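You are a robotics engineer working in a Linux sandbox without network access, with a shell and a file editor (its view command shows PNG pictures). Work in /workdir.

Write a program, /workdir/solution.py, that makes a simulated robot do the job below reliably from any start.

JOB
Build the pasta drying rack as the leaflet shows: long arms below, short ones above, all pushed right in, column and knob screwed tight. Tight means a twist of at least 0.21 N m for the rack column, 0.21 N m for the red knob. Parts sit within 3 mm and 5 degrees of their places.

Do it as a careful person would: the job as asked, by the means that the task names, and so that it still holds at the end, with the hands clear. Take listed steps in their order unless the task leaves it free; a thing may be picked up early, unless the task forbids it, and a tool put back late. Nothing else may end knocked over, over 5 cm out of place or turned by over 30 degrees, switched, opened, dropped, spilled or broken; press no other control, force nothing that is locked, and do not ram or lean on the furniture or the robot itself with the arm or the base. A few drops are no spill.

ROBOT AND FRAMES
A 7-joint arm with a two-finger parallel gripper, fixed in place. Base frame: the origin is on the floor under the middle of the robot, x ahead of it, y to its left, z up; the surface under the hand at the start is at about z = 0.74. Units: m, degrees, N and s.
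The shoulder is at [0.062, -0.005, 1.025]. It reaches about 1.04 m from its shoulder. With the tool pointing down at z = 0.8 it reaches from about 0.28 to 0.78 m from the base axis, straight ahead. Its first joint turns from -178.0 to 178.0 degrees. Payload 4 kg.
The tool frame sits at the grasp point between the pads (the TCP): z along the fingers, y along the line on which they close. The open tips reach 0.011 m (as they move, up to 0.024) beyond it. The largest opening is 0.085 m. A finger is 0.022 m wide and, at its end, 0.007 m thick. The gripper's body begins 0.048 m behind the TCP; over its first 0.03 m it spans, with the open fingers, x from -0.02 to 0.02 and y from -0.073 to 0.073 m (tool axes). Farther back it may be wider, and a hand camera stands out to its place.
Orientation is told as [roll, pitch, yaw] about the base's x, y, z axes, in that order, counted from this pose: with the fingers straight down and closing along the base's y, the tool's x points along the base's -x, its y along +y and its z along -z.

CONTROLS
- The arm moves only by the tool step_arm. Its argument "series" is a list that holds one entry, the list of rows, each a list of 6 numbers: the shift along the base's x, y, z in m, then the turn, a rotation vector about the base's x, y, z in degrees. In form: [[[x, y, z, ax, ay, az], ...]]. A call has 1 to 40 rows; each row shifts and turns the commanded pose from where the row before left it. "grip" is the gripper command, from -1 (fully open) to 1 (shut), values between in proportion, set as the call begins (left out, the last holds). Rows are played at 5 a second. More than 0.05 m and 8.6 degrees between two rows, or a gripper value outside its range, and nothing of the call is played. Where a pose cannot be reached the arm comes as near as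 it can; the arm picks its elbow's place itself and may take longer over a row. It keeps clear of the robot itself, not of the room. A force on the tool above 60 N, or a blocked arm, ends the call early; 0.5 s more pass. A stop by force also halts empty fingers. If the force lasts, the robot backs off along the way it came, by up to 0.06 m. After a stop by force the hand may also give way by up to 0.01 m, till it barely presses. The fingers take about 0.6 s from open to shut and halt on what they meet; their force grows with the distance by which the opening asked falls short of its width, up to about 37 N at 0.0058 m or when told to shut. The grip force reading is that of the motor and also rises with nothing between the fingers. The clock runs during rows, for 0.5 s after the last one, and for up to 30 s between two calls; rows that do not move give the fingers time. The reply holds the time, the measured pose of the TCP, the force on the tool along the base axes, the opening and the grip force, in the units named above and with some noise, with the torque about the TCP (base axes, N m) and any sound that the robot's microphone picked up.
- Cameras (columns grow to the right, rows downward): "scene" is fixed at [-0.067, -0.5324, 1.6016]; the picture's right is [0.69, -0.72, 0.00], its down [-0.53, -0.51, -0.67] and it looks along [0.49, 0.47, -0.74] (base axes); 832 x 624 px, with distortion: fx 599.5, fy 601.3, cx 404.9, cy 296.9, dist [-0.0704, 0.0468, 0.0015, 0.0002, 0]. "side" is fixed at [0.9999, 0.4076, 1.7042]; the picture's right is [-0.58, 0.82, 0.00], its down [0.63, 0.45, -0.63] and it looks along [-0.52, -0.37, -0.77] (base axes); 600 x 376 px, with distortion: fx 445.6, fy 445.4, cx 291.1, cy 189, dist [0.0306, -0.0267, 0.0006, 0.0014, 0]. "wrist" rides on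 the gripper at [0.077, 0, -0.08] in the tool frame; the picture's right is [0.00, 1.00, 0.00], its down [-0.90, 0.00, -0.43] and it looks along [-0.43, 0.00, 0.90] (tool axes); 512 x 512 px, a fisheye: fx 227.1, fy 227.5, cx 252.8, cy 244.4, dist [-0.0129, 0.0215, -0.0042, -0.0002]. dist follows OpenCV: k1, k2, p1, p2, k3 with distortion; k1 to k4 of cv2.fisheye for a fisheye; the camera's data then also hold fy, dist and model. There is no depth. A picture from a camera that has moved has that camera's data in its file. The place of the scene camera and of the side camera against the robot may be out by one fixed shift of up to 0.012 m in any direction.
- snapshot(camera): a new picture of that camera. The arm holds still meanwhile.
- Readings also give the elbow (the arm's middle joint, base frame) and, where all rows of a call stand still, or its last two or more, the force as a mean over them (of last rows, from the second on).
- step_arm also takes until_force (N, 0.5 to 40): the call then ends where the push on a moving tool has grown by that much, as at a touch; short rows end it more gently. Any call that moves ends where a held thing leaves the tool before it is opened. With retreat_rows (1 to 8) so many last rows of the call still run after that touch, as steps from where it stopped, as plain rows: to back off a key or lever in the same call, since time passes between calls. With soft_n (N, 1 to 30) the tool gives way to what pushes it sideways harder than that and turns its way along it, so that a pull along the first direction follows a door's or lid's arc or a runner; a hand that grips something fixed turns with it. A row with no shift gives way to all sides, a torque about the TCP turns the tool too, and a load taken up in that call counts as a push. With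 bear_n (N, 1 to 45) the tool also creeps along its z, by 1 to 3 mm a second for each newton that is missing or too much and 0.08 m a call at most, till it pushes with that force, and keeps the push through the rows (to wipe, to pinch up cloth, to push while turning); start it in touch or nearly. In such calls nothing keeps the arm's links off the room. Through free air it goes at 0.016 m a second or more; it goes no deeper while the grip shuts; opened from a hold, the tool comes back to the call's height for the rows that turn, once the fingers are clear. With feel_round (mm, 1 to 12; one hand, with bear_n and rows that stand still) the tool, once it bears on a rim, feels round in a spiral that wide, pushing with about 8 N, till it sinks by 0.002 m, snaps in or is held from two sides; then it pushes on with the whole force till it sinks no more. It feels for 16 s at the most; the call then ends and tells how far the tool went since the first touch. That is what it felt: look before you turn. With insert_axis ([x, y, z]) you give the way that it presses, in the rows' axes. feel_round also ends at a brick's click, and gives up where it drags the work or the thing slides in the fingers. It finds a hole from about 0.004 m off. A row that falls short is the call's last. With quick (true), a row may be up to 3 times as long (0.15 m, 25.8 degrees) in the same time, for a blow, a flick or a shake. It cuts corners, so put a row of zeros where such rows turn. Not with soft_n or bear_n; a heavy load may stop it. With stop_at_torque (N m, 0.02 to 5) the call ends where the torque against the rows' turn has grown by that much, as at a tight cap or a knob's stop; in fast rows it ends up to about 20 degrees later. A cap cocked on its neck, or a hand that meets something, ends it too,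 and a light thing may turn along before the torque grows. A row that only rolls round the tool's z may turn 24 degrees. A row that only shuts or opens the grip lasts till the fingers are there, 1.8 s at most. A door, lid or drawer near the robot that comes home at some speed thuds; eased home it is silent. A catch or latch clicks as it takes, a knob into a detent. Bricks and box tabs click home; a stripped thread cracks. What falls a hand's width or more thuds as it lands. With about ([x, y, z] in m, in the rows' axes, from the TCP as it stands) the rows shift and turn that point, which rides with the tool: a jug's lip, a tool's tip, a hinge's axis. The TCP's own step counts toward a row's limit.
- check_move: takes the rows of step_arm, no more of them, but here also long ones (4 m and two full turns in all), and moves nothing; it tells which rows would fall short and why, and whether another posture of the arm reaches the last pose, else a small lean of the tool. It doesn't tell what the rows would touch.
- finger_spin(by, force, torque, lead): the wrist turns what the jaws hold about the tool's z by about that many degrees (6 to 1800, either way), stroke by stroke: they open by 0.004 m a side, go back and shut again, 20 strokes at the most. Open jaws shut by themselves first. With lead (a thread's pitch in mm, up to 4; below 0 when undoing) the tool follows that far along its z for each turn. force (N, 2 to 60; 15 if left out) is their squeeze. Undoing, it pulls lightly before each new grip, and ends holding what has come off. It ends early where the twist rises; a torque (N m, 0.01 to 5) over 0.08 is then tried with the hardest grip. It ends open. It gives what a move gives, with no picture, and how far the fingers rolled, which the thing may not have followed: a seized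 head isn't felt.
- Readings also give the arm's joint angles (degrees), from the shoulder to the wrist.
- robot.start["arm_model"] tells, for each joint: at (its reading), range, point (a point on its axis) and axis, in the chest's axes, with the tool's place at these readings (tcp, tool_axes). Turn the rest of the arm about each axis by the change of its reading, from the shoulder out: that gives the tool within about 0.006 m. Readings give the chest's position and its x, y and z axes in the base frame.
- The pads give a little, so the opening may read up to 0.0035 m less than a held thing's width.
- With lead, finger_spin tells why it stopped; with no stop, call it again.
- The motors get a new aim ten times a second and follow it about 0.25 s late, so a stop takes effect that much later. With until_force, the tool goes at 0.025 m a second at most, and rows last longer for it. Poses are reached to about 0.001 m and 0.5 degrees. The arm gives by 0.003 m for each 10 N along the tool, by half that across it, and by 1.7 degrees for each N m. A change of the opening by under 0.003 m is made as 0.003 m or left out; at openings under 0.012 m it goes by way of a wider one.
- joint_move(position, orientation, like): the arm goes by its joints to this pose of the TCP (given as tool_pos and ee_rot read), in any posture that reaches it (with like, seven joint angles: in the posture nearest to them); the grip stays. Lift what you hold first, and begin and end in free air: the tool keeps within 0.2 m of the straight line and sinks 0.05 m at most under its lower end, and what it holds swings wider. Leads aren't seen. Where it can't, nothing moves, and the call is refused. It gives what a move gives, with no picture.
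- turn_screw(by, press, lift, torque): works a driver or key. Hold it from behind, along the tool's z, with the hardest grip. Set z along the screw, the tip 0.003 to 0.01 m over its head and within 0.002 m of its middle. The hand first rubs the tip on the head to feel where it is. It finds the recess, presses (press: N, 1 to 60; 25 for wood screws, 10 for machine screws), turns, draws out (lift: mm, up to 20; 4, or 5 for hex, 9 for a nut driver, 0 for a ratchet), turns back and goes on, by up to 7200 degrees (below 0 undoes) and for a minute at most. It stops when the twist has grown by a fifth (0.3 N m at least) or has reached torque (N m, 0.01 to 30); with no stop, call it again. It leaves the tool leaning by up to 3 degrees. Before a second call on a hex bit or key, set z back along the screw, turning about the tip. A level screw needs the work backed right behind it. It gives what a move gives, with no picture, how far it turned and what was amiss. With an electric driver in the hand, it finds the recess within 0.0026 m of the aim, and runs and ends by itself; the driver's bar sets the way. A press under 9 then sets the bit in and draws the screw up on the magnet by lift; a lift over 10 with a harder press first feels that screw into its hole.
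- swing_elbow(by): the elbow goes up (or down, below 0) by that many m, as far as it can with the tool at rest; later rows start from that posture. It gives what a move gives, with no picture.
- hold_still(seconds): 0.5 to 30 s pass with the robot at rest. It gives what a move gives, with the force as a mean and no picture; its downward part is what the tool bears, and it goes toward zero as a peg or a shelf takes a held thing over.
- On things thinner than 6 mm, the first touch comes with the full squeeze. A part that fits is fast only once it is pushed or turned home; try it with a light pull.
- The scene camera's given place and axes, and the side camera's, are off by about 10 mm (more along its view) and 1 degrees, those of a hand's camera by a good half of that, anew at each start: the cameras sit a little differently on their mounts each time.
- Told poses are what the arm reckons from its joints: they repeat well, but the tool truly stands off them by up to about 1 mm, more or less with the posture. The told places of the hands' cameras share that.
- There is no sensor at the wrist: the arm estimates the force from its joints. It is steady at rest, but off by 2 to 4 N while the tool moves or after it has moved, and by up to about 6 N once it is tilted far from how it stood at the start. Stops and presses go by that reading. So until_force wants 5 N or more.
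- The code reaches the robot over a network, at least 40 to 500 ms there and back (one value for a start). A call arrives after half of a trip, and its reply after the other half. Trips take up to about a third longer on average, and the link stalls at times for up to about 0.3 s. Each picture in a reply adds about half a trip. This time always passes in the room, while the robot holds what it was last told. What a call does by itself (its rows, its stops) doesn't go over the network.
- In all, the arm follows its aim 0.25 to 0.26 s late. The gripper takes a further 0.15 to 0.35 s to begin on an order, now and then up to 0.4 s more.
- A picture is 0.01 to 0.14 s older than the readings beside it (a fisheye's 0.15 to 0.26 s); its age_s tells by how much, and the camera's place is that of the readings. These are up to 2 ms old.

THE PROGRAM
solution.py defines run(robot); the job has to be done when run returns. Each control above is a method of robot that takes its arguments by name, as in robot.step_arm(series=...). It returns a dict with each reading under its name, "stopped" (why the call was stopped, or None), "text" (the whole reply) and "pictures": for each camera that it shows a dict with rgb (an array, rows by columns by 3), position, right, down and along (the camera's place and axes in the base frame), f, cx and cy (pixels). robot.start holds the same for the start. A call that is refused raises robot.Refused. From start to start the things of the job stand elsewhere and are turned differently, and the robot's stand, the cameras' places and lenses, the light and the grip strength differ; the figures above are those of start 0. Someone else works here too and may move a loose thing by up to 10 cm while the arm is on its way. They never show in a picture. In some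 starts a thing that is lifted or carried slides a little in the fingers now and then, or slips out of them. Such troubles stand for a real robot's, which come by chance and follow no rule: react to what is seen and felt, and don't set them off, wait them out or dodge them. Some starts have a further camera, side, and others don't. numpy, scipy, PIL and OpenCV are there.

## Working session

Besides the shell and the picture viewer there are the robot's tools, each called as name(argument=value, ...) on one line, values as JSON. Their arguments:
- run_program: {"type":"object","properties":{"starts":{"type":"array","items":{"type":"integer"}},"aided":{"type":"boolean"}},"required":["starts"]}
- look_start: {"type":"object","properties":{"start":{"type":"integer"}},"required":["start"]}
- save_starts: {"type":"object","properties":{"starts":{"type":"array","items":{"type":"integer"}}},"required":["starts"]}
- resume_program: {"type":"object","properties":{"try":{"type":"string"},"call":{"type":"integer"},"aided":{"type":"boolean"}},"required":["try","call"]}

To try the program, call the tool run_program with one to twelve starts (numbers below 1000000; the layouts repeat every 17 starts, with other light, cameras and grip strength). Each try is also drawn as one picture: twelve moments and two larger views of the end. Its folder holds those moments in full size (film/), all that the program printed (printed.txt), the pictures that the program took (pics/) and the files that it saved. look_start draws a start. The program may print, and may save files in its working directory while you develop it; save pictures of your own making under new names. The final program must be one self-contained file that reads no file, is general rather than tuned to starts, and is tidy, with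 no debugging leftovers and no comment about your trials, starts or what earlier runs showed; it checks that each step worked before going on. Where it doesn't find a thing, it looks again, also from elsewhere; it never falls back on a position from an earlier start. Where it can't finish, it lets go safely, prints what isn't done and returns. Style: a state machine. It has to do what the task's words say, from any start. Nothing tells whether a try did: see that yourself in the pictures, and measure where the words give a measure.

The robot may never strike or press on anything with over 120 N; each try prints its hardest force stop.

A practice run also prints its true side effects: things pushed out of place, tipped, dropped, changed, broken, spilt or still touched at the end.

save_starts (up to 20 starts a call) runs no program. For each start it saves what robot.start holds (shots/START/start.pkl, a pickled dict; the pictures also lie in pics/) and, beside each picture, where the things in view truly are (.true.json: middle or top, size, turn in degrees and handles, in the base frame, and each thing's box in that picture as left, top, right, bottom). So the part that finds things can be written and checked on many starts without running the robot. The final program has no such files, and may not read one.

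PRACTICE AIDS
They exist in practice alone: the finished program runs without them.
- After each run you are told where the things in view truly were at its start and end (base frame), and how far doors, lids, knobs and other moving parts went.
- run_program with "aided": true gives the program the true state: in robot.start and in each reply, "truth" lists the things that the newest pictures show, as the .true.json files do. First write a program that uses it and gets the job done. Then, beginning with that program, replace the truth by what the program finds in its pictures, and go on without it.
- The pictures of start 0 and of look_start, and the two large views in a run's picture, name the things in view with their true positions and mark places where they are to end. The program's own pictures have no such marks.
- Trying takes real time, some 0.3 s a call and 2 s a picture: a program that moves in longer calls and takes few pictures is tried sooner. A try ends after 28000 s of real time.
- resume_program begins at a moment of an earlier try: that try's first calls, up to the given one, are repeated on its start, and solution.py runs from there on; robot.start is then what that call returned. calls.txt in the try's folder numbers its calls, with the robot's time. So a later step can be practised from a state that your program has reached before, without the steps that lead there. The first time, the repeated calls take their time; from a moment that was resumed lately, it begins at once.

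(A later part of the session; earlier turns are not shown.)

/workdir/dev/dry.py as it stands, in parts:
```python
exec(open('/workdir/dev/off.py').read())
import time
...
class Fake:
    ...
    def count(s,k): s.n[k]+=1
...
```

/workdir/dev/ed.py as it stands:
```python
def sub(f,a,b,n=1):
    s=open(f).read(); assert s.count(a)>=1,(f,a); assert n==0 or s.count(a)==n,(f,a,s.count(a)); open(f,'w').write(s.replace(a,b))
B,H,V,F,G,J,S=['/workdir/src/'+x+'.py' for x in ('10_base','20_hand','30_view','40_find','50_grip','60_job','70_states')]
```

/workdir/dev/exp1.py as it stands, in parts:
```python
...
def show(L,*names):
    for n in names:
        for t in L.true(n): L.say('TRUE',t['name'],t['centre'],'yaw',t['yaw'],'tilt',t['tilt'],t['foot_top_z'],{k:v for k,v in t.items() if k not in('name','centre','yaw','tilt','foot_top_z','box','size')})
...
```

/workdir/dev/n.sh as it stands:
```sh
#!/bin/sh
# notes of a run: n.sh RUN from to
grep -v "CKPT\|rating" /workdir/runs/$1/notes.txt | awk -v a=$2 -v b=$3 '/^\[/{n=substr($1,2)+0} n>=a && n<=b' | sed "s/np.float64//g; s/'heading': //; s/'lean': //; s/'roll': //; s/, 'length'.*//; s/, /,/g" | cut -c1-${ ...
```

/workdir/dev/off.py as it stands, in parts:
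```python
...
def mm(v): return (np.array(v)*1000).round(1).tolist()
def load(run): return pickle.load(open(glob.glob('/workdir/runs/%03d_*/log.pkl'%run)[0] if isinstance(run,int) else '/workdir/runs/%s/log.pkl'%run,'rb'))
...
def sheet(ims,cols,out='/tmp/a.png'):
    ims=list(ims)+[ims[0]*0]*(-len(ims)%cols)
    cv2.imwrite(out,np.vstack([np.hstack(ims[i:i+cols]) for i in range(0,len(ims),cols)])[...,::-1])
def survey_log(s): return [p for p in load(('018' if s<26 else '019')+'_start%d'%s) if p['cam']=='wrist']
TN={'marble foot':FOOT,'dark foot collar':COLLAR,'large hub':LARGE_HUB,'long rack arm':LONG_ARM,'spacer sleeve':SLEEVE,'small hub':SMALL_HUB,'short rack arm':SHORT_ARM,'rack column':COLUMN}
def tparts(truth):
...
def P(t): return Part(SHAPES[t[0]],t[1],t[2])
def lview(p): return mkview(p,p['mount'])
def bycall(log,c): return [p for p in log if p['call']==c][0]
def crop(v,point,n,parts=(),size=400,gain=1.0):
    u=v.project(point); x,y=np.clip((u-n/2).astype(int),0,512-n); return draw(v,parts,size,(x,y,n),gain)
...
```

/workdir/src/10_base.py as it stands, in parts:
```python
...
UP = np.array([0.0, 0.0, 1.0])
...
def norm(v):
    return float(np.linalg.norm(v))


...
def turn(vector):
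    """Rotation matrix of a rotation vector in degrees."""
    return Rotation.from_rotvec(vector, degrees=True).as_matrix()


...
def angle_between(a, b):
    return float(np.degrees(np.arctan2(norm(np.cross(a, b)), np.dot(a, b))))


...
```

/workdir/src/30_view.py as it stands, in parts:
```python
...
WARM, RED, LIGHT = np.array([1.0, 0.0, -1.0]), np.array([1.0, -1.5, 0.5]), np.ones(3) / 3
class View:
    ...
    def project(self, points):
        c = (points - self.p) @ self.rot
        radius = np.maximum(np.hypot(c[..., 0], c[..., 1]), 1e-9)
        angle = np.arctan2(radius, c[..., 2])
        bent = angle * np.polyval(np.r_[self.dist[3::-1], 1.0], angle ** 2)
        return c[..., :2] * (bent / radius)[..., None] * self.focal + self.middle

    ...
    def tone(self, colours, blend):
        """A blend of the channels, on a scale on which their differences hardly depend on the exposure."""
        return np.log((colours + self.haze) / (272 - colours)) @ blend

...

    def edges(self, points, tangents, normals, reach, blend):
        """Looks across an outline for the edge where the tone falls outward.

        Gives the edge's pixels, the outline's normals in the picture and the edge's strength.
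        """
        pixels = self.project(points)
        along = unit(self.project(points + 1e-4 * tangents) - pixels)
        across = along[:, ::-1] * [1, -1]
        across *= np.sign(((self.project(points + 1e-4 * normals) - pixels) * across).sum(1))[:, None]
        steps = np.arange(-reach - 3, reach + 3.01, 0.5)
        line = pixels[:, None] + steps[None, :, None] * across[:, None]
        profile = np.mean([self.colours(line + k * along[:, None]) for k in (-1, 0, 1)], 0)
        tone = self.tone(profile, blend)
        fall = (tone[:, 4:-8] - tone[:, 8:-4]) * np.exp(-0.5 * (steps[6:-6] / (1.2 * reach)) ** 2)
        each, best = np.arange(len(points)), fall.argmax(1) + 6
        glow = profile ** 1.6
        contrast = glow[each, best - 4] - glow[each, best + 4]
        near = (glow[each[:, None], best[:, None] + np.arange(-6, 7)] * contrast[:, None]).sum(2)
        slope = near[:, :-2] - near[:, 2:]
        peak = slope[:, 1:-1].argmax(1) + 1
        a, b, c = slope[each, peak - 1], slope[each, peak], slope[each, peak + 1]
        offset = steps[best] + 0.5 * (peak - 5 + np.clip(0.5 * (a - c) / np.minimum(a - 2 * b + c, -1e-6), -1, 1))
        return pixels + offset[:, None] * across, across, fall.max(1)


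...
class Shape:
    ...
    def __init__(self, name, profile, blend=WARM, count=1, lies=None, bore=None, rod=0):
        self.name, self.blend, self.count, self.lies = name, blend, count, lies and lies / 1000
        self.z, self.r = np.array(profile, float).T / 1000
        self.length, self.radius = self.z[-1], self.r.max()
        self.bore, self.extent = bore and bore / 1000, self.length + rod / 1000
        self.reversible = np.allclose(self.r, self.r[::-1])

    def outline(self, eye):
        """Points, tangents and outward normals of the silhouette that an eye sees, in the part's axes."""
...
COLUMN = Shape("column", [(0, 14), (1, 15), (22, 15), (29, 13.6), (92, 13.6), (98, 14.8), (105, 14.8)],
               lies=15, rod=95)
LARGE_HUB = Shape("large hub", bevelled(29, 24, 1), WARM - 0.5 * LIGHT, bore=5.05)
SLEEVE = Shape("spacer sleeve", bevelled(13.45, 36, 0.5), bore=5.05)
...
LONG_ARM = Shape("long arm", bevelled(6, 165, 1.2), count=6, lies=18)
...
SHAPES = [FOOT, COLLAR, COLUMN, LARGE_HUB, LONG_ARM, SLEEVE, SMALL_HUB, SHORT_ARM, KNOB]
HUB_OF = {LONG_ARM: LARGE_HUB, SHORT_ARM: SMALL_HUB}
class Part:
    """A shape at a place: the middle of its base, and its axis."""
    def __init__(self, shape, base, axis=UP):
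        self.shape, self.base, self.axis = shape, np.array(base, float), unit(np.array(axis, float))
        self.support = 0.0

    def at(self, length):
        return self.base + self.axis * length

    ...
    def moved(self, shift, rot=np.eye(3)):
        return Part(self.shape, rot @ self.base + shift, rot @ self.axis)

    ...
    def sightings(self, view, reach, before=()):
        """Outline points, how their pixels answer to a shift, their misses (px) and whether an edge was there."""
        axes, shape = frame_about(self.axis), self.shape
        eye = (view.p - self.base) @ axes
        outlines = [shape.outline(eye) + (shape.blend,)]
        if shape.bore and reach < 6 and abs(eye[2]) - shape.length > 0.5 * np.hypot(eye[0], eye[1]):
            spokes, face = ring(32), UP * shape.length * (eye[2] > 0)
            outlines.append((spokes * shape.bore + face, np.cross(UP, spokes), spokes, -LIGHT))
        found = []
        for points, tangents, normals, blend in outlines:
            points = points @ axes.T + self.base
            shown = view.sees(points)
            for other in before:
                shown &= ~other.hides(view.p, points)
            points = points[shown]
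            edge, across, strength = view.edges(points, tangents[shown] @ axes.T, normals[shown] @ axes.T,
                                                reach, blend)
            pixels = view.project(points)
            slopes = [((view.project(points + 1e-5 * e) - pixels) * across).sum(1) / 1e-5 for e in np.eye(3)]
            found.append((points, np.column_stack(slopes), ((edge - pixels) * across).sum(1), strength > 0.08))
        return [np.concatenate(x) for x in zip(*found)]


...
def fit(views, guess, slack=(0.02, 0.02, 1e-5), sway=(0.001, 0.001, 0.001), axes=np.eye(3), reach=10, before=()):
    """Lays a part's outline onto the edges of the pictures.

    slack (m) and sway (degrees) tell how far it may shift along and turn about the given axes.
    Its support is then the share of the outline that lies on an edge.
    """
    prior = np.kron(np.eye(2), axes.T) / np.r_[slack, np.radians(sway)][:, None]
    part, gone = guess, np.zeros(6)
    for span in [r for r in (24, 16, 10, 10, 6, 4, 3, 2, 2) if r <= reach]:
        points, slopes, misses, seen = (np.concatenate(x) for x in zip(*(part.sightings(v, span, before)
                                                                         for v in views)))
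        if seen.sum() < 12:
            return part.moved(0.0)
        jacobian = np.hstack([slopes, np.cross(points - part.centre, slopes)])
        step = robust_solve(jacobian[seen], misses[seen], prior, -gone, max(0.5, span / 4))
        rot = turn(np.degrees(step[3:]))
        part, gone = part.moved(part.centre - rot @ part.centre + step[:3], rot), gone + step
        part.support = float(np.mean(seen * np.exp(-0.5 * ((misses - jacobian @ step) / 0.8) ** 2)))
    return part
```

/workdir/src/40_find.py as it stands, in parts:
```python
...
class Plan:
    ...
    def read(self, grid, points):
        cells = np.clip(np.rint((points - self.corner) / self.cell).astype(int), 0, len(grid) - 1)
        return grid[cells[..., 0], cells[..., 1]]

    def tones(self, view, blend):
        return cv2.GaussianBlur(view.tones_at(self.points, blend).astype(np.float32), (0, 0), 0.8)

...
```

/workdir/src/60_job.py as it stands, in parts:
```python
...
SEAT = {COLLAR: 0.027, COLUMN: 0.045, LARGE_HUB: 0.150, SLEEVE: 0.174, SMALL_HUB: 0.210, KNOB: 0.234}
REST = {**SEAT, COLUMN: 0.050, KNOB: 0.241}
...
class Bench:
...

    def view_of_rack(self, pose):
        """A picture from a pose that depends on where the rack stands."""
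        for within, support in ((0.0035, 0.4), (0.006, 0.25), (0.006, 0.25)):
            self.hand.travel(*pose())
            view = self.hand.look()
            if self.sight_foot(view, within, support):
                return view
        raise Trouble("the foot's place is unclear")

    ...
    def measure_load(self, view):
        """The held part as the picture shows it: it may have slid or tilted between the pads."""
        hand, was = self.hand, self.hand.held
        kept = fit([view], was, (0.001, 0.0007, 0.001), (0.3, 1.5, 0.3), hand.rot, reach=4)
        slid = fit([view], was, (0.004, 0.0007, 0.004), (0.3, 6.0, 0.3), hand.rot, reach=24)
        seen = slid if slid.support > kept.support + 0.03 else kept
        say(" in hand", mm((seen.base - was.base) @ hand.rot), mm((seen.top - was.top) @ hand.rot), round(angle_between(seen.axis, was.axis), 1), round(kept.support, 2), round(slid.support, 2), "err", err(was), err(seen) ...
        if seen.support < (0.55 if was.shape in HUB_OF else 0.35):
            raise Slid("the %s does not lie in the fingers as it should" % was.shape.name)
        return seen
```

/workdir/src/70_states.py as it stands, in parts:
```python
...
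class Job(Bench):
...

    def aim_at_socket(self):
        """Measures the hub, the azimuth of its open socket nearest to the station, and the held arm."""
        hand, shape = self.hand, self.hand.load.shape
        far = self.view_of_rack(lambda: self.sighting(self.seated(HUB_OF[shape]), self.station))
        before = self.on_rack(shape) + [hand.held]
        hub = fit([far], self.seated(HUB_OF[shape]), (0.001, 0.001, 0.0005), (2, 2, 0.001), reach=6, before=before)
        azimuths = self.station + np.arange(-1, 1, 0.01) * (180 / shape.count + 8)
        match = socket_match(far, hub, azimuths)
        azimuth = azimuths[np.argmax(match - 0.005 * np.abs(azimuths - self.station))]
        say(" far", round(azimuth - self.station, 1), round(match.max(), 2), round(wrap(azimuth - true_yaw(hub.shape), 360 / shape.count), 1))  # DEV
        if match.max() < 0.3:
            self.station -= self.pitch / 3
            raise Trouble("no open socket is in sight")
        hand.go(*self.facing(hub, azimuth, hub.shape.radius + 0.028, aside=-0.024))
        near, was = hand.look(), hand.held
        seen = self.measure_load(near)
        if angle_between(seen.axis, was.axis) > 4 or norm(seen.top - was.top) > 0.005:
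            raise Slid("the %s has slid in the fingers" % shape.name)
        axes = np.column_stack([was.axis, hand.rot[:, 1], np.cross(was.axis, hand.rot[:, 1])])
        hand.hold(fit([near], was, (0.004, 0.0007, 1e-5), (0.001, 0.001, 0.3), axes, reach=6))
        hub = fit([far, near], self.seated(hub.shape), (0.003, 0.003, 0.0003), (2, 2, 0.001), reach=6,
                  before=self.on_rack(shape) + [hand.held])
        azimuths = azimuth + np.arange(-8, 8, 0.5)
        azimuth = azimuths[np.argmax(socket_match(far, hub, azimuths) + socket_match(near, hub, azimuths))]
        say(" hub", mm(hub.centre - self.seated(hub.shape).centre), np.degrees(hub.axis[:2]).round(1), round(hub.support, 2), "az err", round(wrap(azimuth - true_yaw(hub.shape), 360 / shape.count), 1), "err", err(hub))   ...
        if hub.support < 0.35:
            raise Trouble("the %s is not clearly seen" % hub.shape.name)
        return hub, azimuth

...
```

View /tmp/a.png

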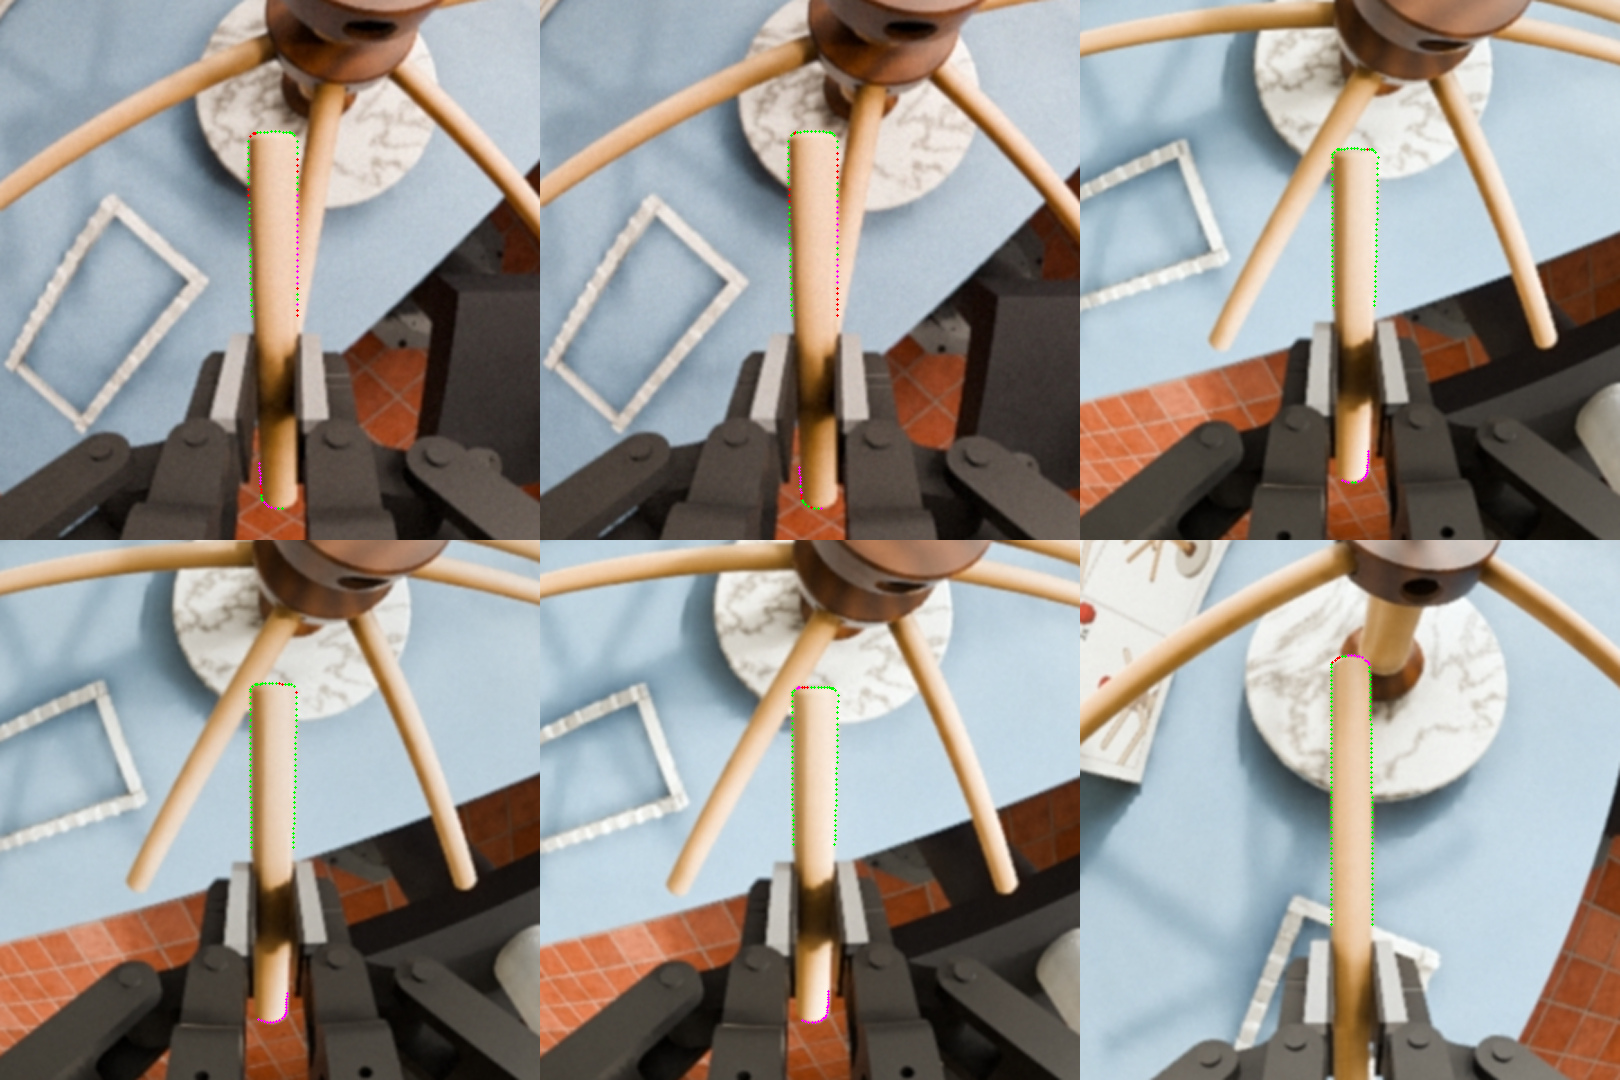

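```bash
cd /workdir && cat > /tmp/x12.py <<'E'
exec(open('/workdir/dev/off.py').read())
rows=[]
def stats(v,part):
    pts,sl,miss,ok=part.sightings(v,2); w=ok*np.exp(-0.5*(miss/0.8)**2); return w.mean(),w.sum()/max(ok.sum(),1),w.sum()
for d in sorted(glob.glob('/workdir/runs/02[4-9]*')+glob.glob('/workdir/runs/03*')):
    run=d.split('/')[-1]
    try: log=load(run)
    except Exception: continue
    for p in log:
        w=p.get('where',[])
        if not p.get('load') or 'aim_at_socket' not in w or 'view_of_rack' in w or not p['truth']: continue
        v=lview(p); was=P(p['load'])
        ts=[t for t in p['truth'] if t['name']==was.shape.name.replace(' arm',' rack arm')]
        t=min(ts,key=lambda t:norm(t['centre']-was.centre)); tilt=90-min(t['tilt'],180-t['tilt'])
        kept = fit([v], was, (0.001, 0.0007, 0.001), (0.3, 1.5, 0.3), v.tool_rot, reach=4)
        slid = fit([v], was, (0.004, 0.0007, 0.004), (0.3, 6.0, 0.3), v.tool_rot, reach=24)
        rows.append((run,p['call'],was.shape.name[:5],tilt,mm((t['centre']-was.centre))[2],np.round(stats(v,kept),2),np.round(stats(v,slid),2),round(angle_between(kept.axis,was.axis),1),round(angle_between(slid.axis,was.axis),1),mm(norm(slid.top-was.top))))
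print(len(rows))
for r in rows:
    if r[3]>=2 or r[6][0]>r[5][0]+0.03 or r[5][0]<0.7 or r[6][1]>r[5][1]+0.03 or r[8]>3: print(*r)
E
timeout 550 python3 /tmp/x12.py
```

```text
112
026_start6 387 short 0 -0.3 [ 0.61  0.87 54.15] [ 0.67  0.82 58.06] 0.1 2.9 1.4
026_start6 456 short 1 -0.8 [ 0.68  0.84 61.94] [ 0.7   0.84 65.52] 0.8 0.8 1.4
031_start8 254 long  17 -136.3 [ 0.47  0.75 70.04] [ 0.48  0.76 71.76] 1.1 0.8 1.6
031_start8 345 long  8 -8.1 [ 0.37  0.45 53.21] [  0.77   0.8  108.58] 0.4 7.4 16.0
032_start8 330 long  3 -3.0 [  0.81   0.84 116.1 ] [  0.91   0.93 130.61] 0.3 1.5 4.6
032_start8 339 long  2 -2.5 [  0.73   0.77 104.77] [  0.84   0.91 119.68] 0.8 4.1 5.7
032_start8 401 long  2 -3.9 [  0.75   0.75 105.98] [  0.95   0.95 134.53] 0.3 2.1 6.1
033_start34 315 long  2 -1.7 [  0.83   0.9  123.36] [  0.92   0.95 137.73] 0.3 0.3 2.4
033_start34 430 short 1 0.6 [ 0.71  0.84 72.05] [ 0.84  0.96 84.22] 0.5 2.1 2.8
034_start35 233 long  2 -1.1 [  0.81   0.95 107.34] [  0.84   0.96 108.78] 0.4 0.2 1.0
034_start35 320 short 1 -0.7 [ 0.56  0.88 50.35] [ 0.56  0.87 51.44] 0.4 0.6 0.6
034_start35 345 short 0 -0.5 [ 0.64  0.87 57.54] [ 0.65  0.83 58.87] 0.3 0.8 0.7
034_start35 369 short 1 -0.5 [ 0.64  0.84 57.38] [ 0.63  0.85 57.06] 0.1 0.9 2.0
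034_start35 391 short 0 -0.3 [ 0.67  0.86 58.75] [ 0.68  0.88 59.72] 0.1 0.6 1.3
034_start36 319 short 0 0.4 [ 0.83  0.93 75.54] [ 0.87  0.93 79.09] 0.1 2.6 0.8
034_start38 315 short 0 -2.1 [ 0.53  0.76 52.88] [ 0.52  0.76 50.8 ] 0.1 0.7 1.3
034_start38 333 short 1 -2.3 [ 0.57  0.74 56.02] [ 0.6   0.76 58.71] 0.2 0.8 1.4
034_start39 237 long  4 -0.5 [  0.88   0.95 129.49] [  0.91   0.97 133.75] 2.3 2.8 4.6
034_start39 246 long  5 -0.1 [  0.83   0.89 124.23] [  0.89   0.93 131.99] 0.3 2.4 4.8
034_start39 255 long  4 0.0 [  0.84   0.91 124.44] [  0.88   0.95 131.51] 0.5 2.0 4.0
034_start39 383 short 1 0.3 [ 0.78  0.95 74.9 ] [ 0.82  0.86 75.04] 0.4 4.3 1.6
034_start39 399 short 1 0.6 [ 0.75  0.92 73.01] [ 0.88  0.89 77.06] 0.2 5.4 1.7
034_start39 416 short 2 0.3 [ 0.74  0.92 70.65] [ 0.81  0.85 75.15] 0.2 3.6 0.9
034_start43 225 long  2 -0.1 [  0.97   0.97 138.  ] [  0.97   0.97 138.17] 0.4 0.3 0.9
```

```bash
cd /workdir && python3 - <<'E'
exec(open('dev/ed.py').read())
sub(V,"        self.support = 0.0\n","        self.support = self.accord = 0.0\n")
sub(V,"    Its support is then the share of the outline that lies on an edge.\n","    Its support is then the share of the outline that lies on an edge; its accord counts only where edges show.\n")
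sub(V,'''        part.support = float(np.mean(seen * np.exp(-0.5 * ((misses - jacobian @ step) / 0.8) ** 2)))
''','''        hits = seen * np.exp(-0.5 * ((misses - jacobian @ step) / 0.8) ** 2)
        part.support, part.accord = float(hits.mean()), float(hits[seen].mean())
''')
sub(J,"seen = slid if slid.support > kept.support + 0.03 else kept","seen = slid if slid.support > kept.support + 0.03 and slid.accord > kept.accord else kept")
sub(J,"(0.55 if was.shape in HUB_OF else 0.35)","(0.55 if was.shape is LONG_ARM else 0.35)")
E
cat > dev/marg.py <<'E'
"""lowest supports and other margins in the notes of runs"""
import sys,re,glob,numpy as np
for pat in sys.argv[1:]:
  for d in sorted(glob.glob('/workdir/runs/'+pat+'*')):
    t=open(d+'/notes.txt').read()
    def lo(rx,f=min):
        x=[float(v) for v in re.findall(rx,t)]; return f(x) if x else None
    tw=[float(v) for v in re.findall(r' twist \[.*?\] \S+ (\S+)',t)]
    print(d.split('/')[-1],'seen',lo(r' seen \[.*?\] (\S+)'),'warm',lo(r'arm .*\n.* seen \[.*?\] \S+ (\S+)'),'foot',lo(r' foot \[.*?\] (\S+)'),'hand',lo(r'in hand \[.*?\] \[.*?\] \S+ \S+ (\S+)'),'hub',lo(r' hub \[.*?\] \[.*?\] (\S+) az'),'far',lo(r' far \S+ (\S+)'),'seat',lo(r'seated \[.*?\] \[.*?\] (\S+)'),'out',lo(r'arm out by (\S+)',max),lo(r'arm out by .*? turn \S+ (\S+)'),'miss',len(re.findall(r' in -',t)),'felt',t.count('felt'),'short',t.count('fell short'),'route',t.count('  route'),'tw',tw,'mount',lo(r'mount.*\[(?:.*, )?(\S+)\]\n'))
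E
python3 dev/marg.py 026 032 033 034
```

```text
Traceback (most recent call last):
  File "/workdir/dev/marg.py", line 9, in <module>
    print(d.split('/')[-1],'seen',lo(r' seen \[.*?\] (\S+)'),'warm',lo(r'arm .*\n.* seen \[.*?\] \S+ (\S+)'),'foot',lo(r' foot \[.*?\] (\S+)'),'hand',lo(r'in hand \[.*?\] \[.*?\] \S+ \S+ (\S+)'),'hub',lo(r' hub \[.*?\] \[.*?\] (\S+) az'),'far',lo(r' far \S+ (\S+)'),'seat',lo(r'seated \[.*?\] \[.*?\] (\S+)'),'out',lo(r'arm out by (\S+)',max),lo(r'arm out by .*? turn \S+ (\S+)'),'miss',len(re.findall(r' in -',t)),'felt',t.count('felt'),'short',t.count('fell short'),'route',t.count('  route'),'tw',tw,'mount',lo(r'mount.*\[(?:.*, )?(\S+)\]\n'))
                                                                                                                                                      ~~^^^^^^^^^^^^^^^^^^^^^^^^^^^^^^^^^^^^^^^^^^
  File "/workdir/dev/marg.py", line 7, in lo
    x=[float(v) for v in re.findall(rx,t)]; return f(x) if x else None
       ~~~~~^^^
ValueError: could not convert string to float: 'err'
```

```bash
cd /workdir && sed -i "s/x=\[float(v) for v in re.findall(rx,t)\]/x=[float(v) for v in re.findall(rx,t) if re.fullmatch(r'-?[\\\\d.]+',v)]/" dev/marg.py && python3 dev/marg.py 026 032 033 034; grep -h "  hub " runs/034_start39/notes.txt | cut -c1-100 | head -12; cat > /tmp/x13.py <<'E'
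exec(open('/workdir/dev/off.py').read())
ims=[]
log=load('034_start39')
for call in (235,237):
    p=bycall(log,call); v=lview(p); rack=[P(t) for t in p['rack']]; hub=[r for r in rack if r.shape is LARGE_HUB][0]; before=[r for r in rack if r.shape is LONG_ARM]+[P(p['load'])]
    hub=fit([v],hub,(0.003,0.003,0.0003),(2,2,0.001),reach=6,before=before)
    n=140; im=crop(v,hub.centre,n,[],560); u=v.project(hub.centre); x,y=np.clip((u-n/2).astype(int),0,512-n)
    pts,sl,miss,ok=hub.sightings(v,2,before)
    for q,m,k in zip(v.project(pts),miss,ok): cv2.circle(im,tuple(((q-[x,y]+.5)*560/n).astype(int)),1,(0,255,0) if k and abs(m)<0.8 else (255,0,0) if k else (255,0,255),-1)
    print(hub.support,hub.accord); ims.append(im)
sheet(ims,2)
E
python3 /tmp/x13.py
```

```text
026_start1 seen 0.92 warm None foot 0.63 hand None hub None far None seat 0.05 out None None miss 0 felt 0 short 0 route 0 tw [] mount 0.94
026_start3 seen 0.0 warm 0.98 foot 0.52 hand None hub 0.7 far 0.82 seat 0.49 out 1.8 0.75 miss 0 felt 1 short 0 route 1 tw [0.45, 0.32] mount 0.95
026_start6 seen 0.83 warm 1.11 foot 0.59 hand None hub 0.39 far 0.94 seat 0.57 out 1.9 0.8 miss 0 felt 1 short 0 route 0 tw [0.41, 0.18, 0.19, 0.21, 0.23, 0.25, 0.42] mount 0.95
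032_start8 seen 0.55 warm 0.84 foot 0.69 hand 0.48 hub 0.6 far 0.92 seat 0.59 out -0.3 0.84 miss 1 felt 1 short 0 route 0 tw [] mount None
033_start34 seen 0.0 warm 0.93 foot 0.48 hand 0.5 hub 0.4 far 0.71 seat 0.58 out 3.9 0.63 miss 1 felt 4 short 3 route 0 tw [0.29, 0.19] mount 0.97
034_start35 seen 0.81 warm 0.79 foot 0.57 hand 0.56 hub 0.7 far 1.04 seat 0.25 out 1.0 0.37 miss 0 felt 1 short 0 route 1 tw [0.55, 0.37] mount 0.94
034_start36 seen 0.72 warm 0.82 foot 0.62 hand 0.6 hub 0.46 far 0.9 seat 0.52 out 8.5 0.63 miss 0 felt 3 short 0 route 0 tw [0.43, 0.29] mount 0.95
034_start38 seen 0.68 warm 0.88 foot 0.46 hand 0.51 hub 0.5 far 0.71 seat 0.57 out 0.1 0.63 miss 0 felt 2 short 0 route 0 tw [0.4, 0.16] mount 0.98
034_start39 seen 0.82 warm 0.72 foot 0.59 hand 0.57 hub 0.45 far 0.79 seat 0.57 out 0.3 0.78 miss 3 felt 3 short 0 route 0 tw [0.28, 0.38] mount 0.95
034_start43 seen 0.78 warm 1.03 foot 0.53 hand 0.56 hub 0.67 far 1.05 seat 0.49 out 0.6 0.85 miss 0 felt 1 short 16 route 0 tw [0.26, 0.32] mount 0.97
034_start46 seen 0.74 warm 0.91 foot 0.46 hand 0.58 hub 0.48 far 0.86 seat 0.24 out 0.1 0.65 miss 0 felt 1 short 2 route 4 tw [0.28, 0.25] mount 0.97
[132]  hub [-0.3, 0.1, -0.0] [ 0.7 -0.5] 0.61 az err -1.3 err ([0.1, 0.5, 0.5], 0)
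[152]  hub [0.0, 0.1, 0.1] [-0.3 -0.7] 0.58 az err -1.0 err ([0.0, 1.4, 0.3], 2)
[172]  hub [0.2, -0.3, 0.1] [-1.2 -0.4] 0.53 az err -1.0 err ([-0.2, 1.6, 0.4], 2)
[195]  hub [-0.1, 0.3, 0.1] [-0.3 -0.5] 0.51 az err -1.2 err ([-0.1, 1.3, 1.3], 2)
[217]  hub [-0.1, 0.1, 0.1] [ 0.2 -0.8] 0.5 az err -0.9 err ([0.0, 1.2, 0.4], 1)
[237]  hub [0.1, 0.5, 0.0] [ 0.5 -0.7] 0.46 az err -0.1 err ([-0.1, 0.7, 0.4], 0)
[246]  hub [0.3, -0.1, 0.0] [-0.4 -1. ] 0.45 az err -0.5 err ([-0.3, 0.3, 0.4], 0)
[255]  hub [0.3, 0.0, 0.0] [ 0.1 -1. ] 0.45 az err 0.5 err ([-0.3, 0.2, 0.4], 0)
[274]  hub [0.5, 0.1, 0.1] [ 0.1 -0.9] 0.47 az err -0.1 err ([-0.5, 0.2, 0.4], 0)
[337]  hub [-0.1, -0.2, -0.1] [ 0.5 -0.4] 0.68 az err 0.8 err ([-0.0, 0.1, 0.6], 0)
[360]  hub [-0.1, -0.0, 0.1] [-0.7 -1.8] 0.6 az err 0.1 err ([0.1, 1.1, 1.4], 2)
[416]  hub [0.5, 0.1, 0.0] [ 0.5 -1.7] 0.6 az err -0.4 err ([-0.3, 1.0, 0.4], 2)
0.2995505558699111 0.8415944188726074
0.5996923791382835 0.7943293793849193
```

View /tmp/a.png

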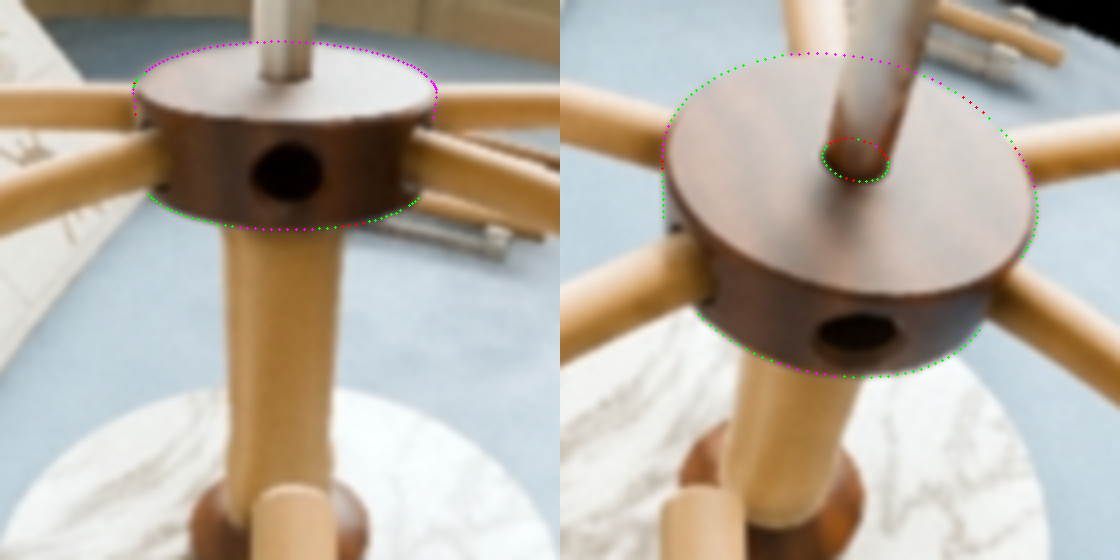

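```bash
cd /workdir && grep -n "arm out by" runs/034_start35/notes.txt | cut -c1-120; grep -A1 "seated.* 0.2[45] " runs/034_start35/notes.txt runs/034_start46/notes.txt | cut -c1-150;  sh dev/n.sh 034_start36 0 500 130 | grep -B8 -A6 "out by 8.5"
```

```text
71:[152]  arm out by -0.9 droop -5.0 turn 0.0 0.65 err ([0.2, 0.5, -6.5], -4, -11.5)
87:[174]  arm out by -0.7 droop -5.8 turn -0.3 0.66 err ([-0.3, 0.5, -5.5], -4, -11.5)
103:[195]  arm out by -0.7 droop -3.4 turn 0.4 0.62 err ([0.3, 1.7, -4.5], -3, -9.5)
119:[220]  arm out by -0.5 droop -1.0 turn 0.2 0.61 err ([0.4, 1.0, -2.5], -2, -5.5)
135:[244]  arm out by -0.8 droop -2.1 turn 0.0 0.61 err ([0.1, 0.2, -2.5], -2, -5.5)
151:[271]  arm out by -0.3 droop -4.2 turn -0.2 0.63 err ([-0.4, 0.6, -2.5], -2, -5.5)
192:[332]  arm out by 1.0 droop 1.4 turn 0.4 0.49 err ([0.4, 1.1, -4.5], -5, -11.5)
208:[356]  arm out by -0.1 droop 1.0 turn 0.1 0.37 err ([0.0, 0.8, -3.5], -3, -7.5)
224:[378]  arm out by -0.2 droop 0.9 turn 0.3 0.48 err ([-0.7, 0.8, -2.5], -2, -4.5)
240:[403]  arm out by -0.9 droop -1.9 turn 0.0 0.72 err ([-1.2, 0.1, -2.5], -2, -4.5)
runs/034_start35/notes.txt:[287]  seated [-0.1, -0.3, 0.1] [-0.    -0.002  1.   ] 0.25 err ([0.6, 1.0, -0.5], 0)
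runs/034_start35/notes.txt-[289]  seated [-0.6, -0.1, -0.4] [-0.002 -0.002  1.   ] 0.62 err ([1.1, 0.8, -0.1], 0)
--
runs/034_start46/notes.txt:[284]  seated [-0.3, -0.2, -0.4] [-0.001 -0.002  1.   ] 0.24 err ([-0.2, 0.9, -1.2], 0)
runs/034_start46/notes.txt-[286]  seated [-0.2, -0.2, -0.9] [-0.001 -0.     1.   ] 0.38 err ([-0.3, 0.9, -0.6], 0)
[337]  gripped 0.0119 [-0.5,-0.1,0.3] [-0.37  1.03  1.05]
[340]  foot [1.6,-0.2,-0.0] 0.78
[340]  far 1.1 1.14 -0.9
[342]  in hand [0.6,-0.2,0.2] [0.7,-0.2,0.1] 0.1 0.78 0.78 err ([0.4,0.1,0.9],0,1.2) ([-0.3,-0.1,0.8],0,1.1)
[342]  hub [0.2,-0.5,0.1] [-0.4 -2.1] 0.54 az err 0.1 err ([-0.9,0.5,1.8],3)
[346]  in 15.6 -2.5 True
[347]  swung 88.0 None
[348]  in 16.1 -2.0 True
[353]  arm out by 8.5 droop -3.0 turn 1.2 0.63 err ([0.3,0.1,-3.1],-4,-7.1)
[356]  regrip 0.69 err ([1.6,-0.5,-0.6],-4,-2.0)
[361]  in 17.3 -2.3 True
[362]  swung -0.5 None
[363]  in 17.8 -8.1 False
[369]  arm out by -0.4 droop -3.1 turn 1.0 0.8 err ([0.3,0.2,-2.1],-4,-6.1)
[369] take short arm [583.7,73.5,757.1] {0,20,0
```

```bash
cd /workdir && cat > /tmp/x14.py <<'E'
exec(open('/workdir/dev/off.py').read())
ims=[]
def show(v,part,before,n,at):
    im=crop(v,at,n,[],500); u=v.project(at); x,y=np.clip((u-n/2).astype(int),0,512-n)
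    pts,sl,miss,ok=part.sightings(v,2,before)
    for q,m,k in zip(v.project(pts),miss,ok): cv2.circle(im,tuple(((q-[x,y]+.5)*500/n).astype(int)),1,(0,255,0) if k and abs(m)<0.8 else (255,0,0) if k else (255,0,255),-1)
    ims.append(im)
for run,call in (('034_start35',356),('034_start35',332),('034_start36',353)):
    p=bycall(load(run),call); v=lview(p); rack=[P(t) for t in p['rack']]; home=rack[-1]; side=np.cross(UP,home.axis)
    seen=fit([v],home,(0.01,0.004,0.004),(0.001,3,3),np.column_stack([home.axis,side,UP]),reach=24,before=rack[:-1]); print(seen.support,seen.accord)
    show(v,seen,rack[:-1],240,home.at(0.08))
for run,call in (('034_start35',287),('034_start46',284),('034_start46',286)):
    p=bycall(load(run),call); v=lview(p); rack=[P(t) for t in p['rack']]; part=rack[-1]; others=[o for o in rack if o.shape in HUB_OF]
    seen=fit([v],part,(0.0015,0.0015,0.01),(1,1,0.001),reach=10,before=others); print(part.shape.name,seen.support,seen.accord)
    show(v,seen,others,120,part.centre)
sheet(ims,3)
E
python3 /tmp/x14.py
```

```text
0.3675100212713073 0.6588289405717338
0.48540863816002217 0.8353544005544566
0.6303003154526857 0.7841531483584594
spacer sleeve 0.25482824577547797 0.7941159286956754
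spacer sleeve 0.24303136269588263 0.8141550650312068
spacer sleeve 0.38256597897235145 0.702244399757467
```

View /tmp/a.png

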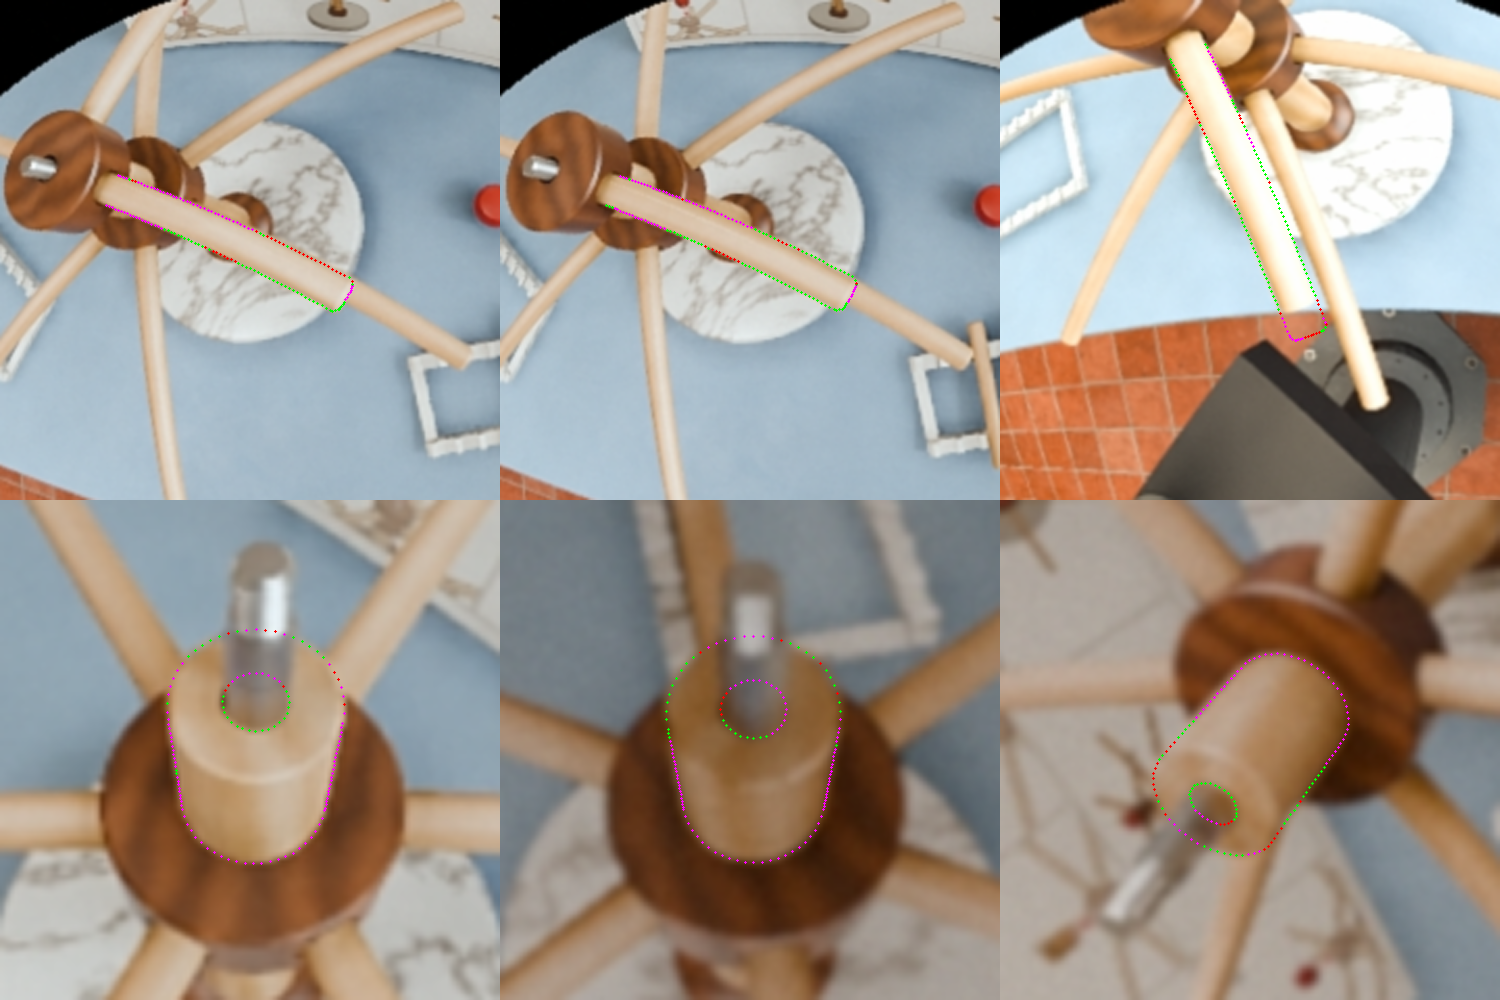

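```bash
cd /workdir && python3 - <<'E'
exec(open('dev/ed.py').read())
sub(V,'''    def edges(self, points, tangents, normals, reach, blend):
        """Looks across an outline for the edge where the tone falls outward.
''','''    def edges(self, points, tangents, normals, reach, blends):
        """Looks across an outline for the edge where the tone of one of the blends falls outward.
''')
sub(V,'''        tone = self.tone(profile, blend)
        fall = (tone[:, 4:-8] - tone[:, 8:-4]) * np.exp''','''        tones = self.tone(profile, np.transpose(blends))
        fall = (tones[:, 4:-8] - tones[:, 8:-4]).max(2) * np.exp''')
sub(V,'''        self.reversible = np.allclose(self.r, self.r[::-1])
''','''        self.reversible = np.allclose(self.r, self.r[::-1])
        self.edge_blends = [blend, 0.3 * LIGHT] if blend is WARM else [blend]
''')
sub(V,"outlines = [shape.outline(eye) + (shape.blend,)]","outlines = [shape.outline(eye) + (shape.edge_blends,)]")
sub(V,"np.cross(UP, spokes), spokes, -LIGHT))","np.cross(UP, spokes), spokes, [-LIGHT]))")
sub(V,"for points, tangents, normals, blend in outlines:","for points, tangents, normals, blends in outlines:")
sub(V,"                                                reach, blend)","                                                reach, blends)")
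E
cat > /tmp/x15.py <<'E'
exec(open('/workdir/dev/off.py').read())
from collections import defaultdict
k=float(sys.argv[1])
for sh in SHAPES:
    if sh.blend is WARM: sh.edge_blends=[WARM,k*LIGHT] if k else [WARM]
R=defaultdict(list)
TN2={v:kk for kk,v in TN.items()}
def true_of(p,part):
    ts=[t for t in p['truth'] or [] if t['name']==TN2.get(part.shape)]
    c=part.at(part.shape.extent/2)
    return min(ts,key=lambda t:norm(t['centre']-c)) if ts else None
for d in sorted(glob.glob('/workdir/runs/026*[36]')+glob.glob('/workdir/runs/03[2-9]*')):
    run=d.split('/')[-1]; log=load(run)
    for i,p in enumerate(log):
        w=p.get('where',[]); 
        if not p.get('rack'): continue
        rack=[P(t) for t in p['rack']]; tag=(run[-2:],p['call'])
        if 'check_arm' in w:
            v=lview(p); home=rack[-1]; side=np.cross(UP,home.axis)
            seen=fit([v],home,(0.01,0.004,0.004),(0.001,3,3),np.column_stack([home.axis,side,UP]),reach=24,before=rack[:-1]); t=true_of(p,home)
            R['check '+home.shape.name].append((seen.support,1000*((seen.top-home.top)@home.axis-(t['centre']-home.centre)@home.axis),tag))
            if home.shape is LONG_ARM and len(rack)>=8:
                sl=Part(SLEEVE,rack[0].base+UP*SEAT[SLEEVE]); s=fit([v],sl,(0.0015,0.0015,0.01),(1,1,0.001),reach=10,before=rack[4:]); R['null sleeve'].append((s.support,s.accord,tag))
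            if len(rack) in (5,6,13,14):
                gh=home.moved(rack[0].base-turn(UP*180)@rack[0].base,turn(UP*180)); gh=home.moved(rack[0].base-turn(UP*-30)@rack[0].base,turn(UP*-30))
                s=fit([v],gh,(0.01,0.004,0.004),(0.001,3,3),np.column_stack([gh.axis,np.cross(UP,gh.axis),UP]),reach=24,before=rack[:-1]); R['null '+home.shape.name].append((s.support,s.accord,tag))
        elif ('check_stacked' in w or 'tighten_column' in w) and rack[-1].shape in (SLEEVE,COLUMN):
            v=lview(p); part=rack[-1]
            if 'check_stacked' in w: part=Part(part.shape,rack[0].base+UP*REST[part.shape])
            seen=fit([v],part,(0.0015,0.0015,0.01),(1,1,0.001),reach=10,before=[o for o in rack if o.shape in HUB_OF]); t=true_of(p,seen)
            R['seat '+part.shape.name].append((seen.support,1000*(seen.at(seen.shape.extent/2)-t['centre'])[2],tag))
        elif p.get('load') and P(p['load']).shape.blend is WARM and (('aim_at_socket' in w and 'view_of_rack' not in w) or 'stack' in w):
            v=lview(p); was=P(p['load'])
            kept = fit([v], was, (0.001, 0.0007, 0.001), (0.3, 1.5, 0.3), v.tool_rot, reach=4)
            slid = fit([v], was, (0.004, 0.0007, 0.004), (0.3, 6.0, 0.3), v.tool_rot, reach=24)
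            seen = slid if slid.support > kept.support + 0.03 and slid.accord > kept.accord else kept; t=true_of(p,seen)
            if t: R['hand '+was.shape.name].append((seen.support,1000*norm(seen.at(seen.shape.extent/2)-t['centre']),tag)); R['tilt '+was.shape.name].append((seen.support,angle_between(seen.axis,was.axis),tag))
for key,x in sorted(R.items()):
    s=np.array([r[0] for r in x]); e=np.array([r[1] for r in x])
    print('%-22s n %3d sup %s  err mean %.2f sd %.2f max %.1f %s'%(key,len(x),np.percentile(s,[0,10,50,100]).round(2),e.mean(),e.std(),e[abs(e).argmax()],x[abs(e).argmax()][2]))
E
(timeout 570 python3 /tmp/x15.py 0 > /tmp/o1.txt 2>&1 & timeout 570 python3 /tmp/x15.py 0.3 > /tmp/o2.txt 2>&1; wait; cat /tmp/o1.txt; echo; cat /tmp/o2.txt)
```

```text
check long arm         n  61 sup [0.61 0.66 0.89 0.99]  err mean -0.15 sd 0.78 max -2.0 ('t8', 387)
check short arm        n  37 sup [0.37 0.63 0.8  0.91]  err mean -0.08 sd 1.56 max 8.3 ('36', 353)
hand column            n  10 sup [0.7  0.74 0.87 0.95]  err mean 1.73 sd 0.69 max 2.7 ('46', 62)
hand long arm          n  67 sup [0.75 0.8  0.91 0.96]  err mean 1.19 sd 0.58 max 3.1 ('t8', 339)
hand short arm         n  38 sup [0.53 0.63 0.8  0.93]  err mean 1.12 sd 0.54 max 2.3 ('38', 358)
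hand spacer sleeve     n  10 sup [0.58 0.68 0.75 0.88]  err mean 1.46 sd 0.66 max 2.4 ('38', 272)
null long arm          n  20 sup [0.   0.01 0.07 0.42]  err mean 0.39 sd 0.17 max 0.6 ('t3', 183)
null short arm         n  19 sup [0.04 0.04 0.05 0.13]  err mean 0.27 sd 0.04 max 0.4 ('35', 356)
null sleeve            n  30 sup [0.   0.   0.   0.23]  err mean 0.18 sd 0.23 max 0.6 ('t6', 316)
seat column            n  18 sup [0.73 0.74 0.83 0.94]  err mean -0.24 sd 0.51 max 1.1 ('38', 75)
seat spacer sleeve     n  12 sup [0.24 0.27 0.62 0.83]  err mean 0.22 sd 0.71 max -1.5 ('34', 354)
tilt column            n  10 sup [0.7  0.74 0.87 0.95]  err mean 0.51 sd 0.47 max 1.3 ('38', 69)
tilt long arm          n  67 sup [0.75 0.8  0.91 0.96]  err mean 0.49 sd 0.67 max 4.1 ('t8', 339)
tilt short arm         n  38 sup [0.53 0.63 0.8  0.93]  err mean 0.32 sd 0.40 max 2.1 ('34', 430)
tilt spacer sleeve     n  10 sup [0.58 0.68 0.75 0.88]  err mean 0.34 sd 0.22 max 0.7 ('43', 266)

check long arm         n  61 sup [0.69 0.8  0.9  0.99]  err mean -0.15 sd 0.78 max -2.0 ('t8', 387)
check short arm        n  37 sup [0.71 0.73 0.83 0.93]  err mean -0.11 sd 1.52 max 8.0 ('36', 353)
hand column            n  10 sup [0.7  0.74 0.87 0.95]  err mean 1.73 sd 0.69 max 2.7 ('46', 62)
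hand long arm          n  67 sup [0.86 0.9  0.94 0.97]  err mean 1.14 sd 0.54 max 2.8 ('34', 324)
hand short arm         n  38 sup [0.63 0.81 0.88 0.96]  err mean 1.12 sd 0.52 max 2.4 ('38', 333)
hand spacer sleeve     n  10 sup [0.58 0.68 0.75 0.88]  err mean 1.46 sd 0.66 max 2.4 ('38', 272)
null long arm          n  20 sup [0.   0.04 0.08 0.12]  err mean 0.34 sd 0.15 max 0.5 ('38', 154)
null short arm         n  19 sup [0.05 0.05 0.1  0.16]  err mean 0.30 sd 0.05 max 0.4 ('36', 369)
null sleeve            n  30 sup [0.   0.   0.   0.24]  err mean 0.18 sd 0.23 max 0.6 ('39', 205)
seat column            n  18 sup [0.73 0.74 0.83 0.94]  err mean -0.24 sd 0.51 max 1.1 ('38', 75)
seat spacer sleeve     n  12 sup [0.63 0.65 0.76 0.83]  err mean 0.18 sd 0.73 max -1.6 ('34', 354)
tilt column            n  10 sup [0.7  0.74 0.87 0.95]  err mean 0.51 sd 0.47 max 1.3 ('38', 69)
tilt long arm          n  67 sup [0.86 0.9  0.94 0.97]  err mean 0.50 sd 0.56 max 2.5 ('39', 255)
tilt short arm         n  38 sup [0.63 0.81 0.88 0.96]  err mean 0.30 sd 0.40 max 2.0 ('34', 430)
tilt spacer sleeve     n  10 sup [0.58 0.68 0.75 0.88]  err mean 0.34 sd 0.21 max 0.7 ('43', 266)
```

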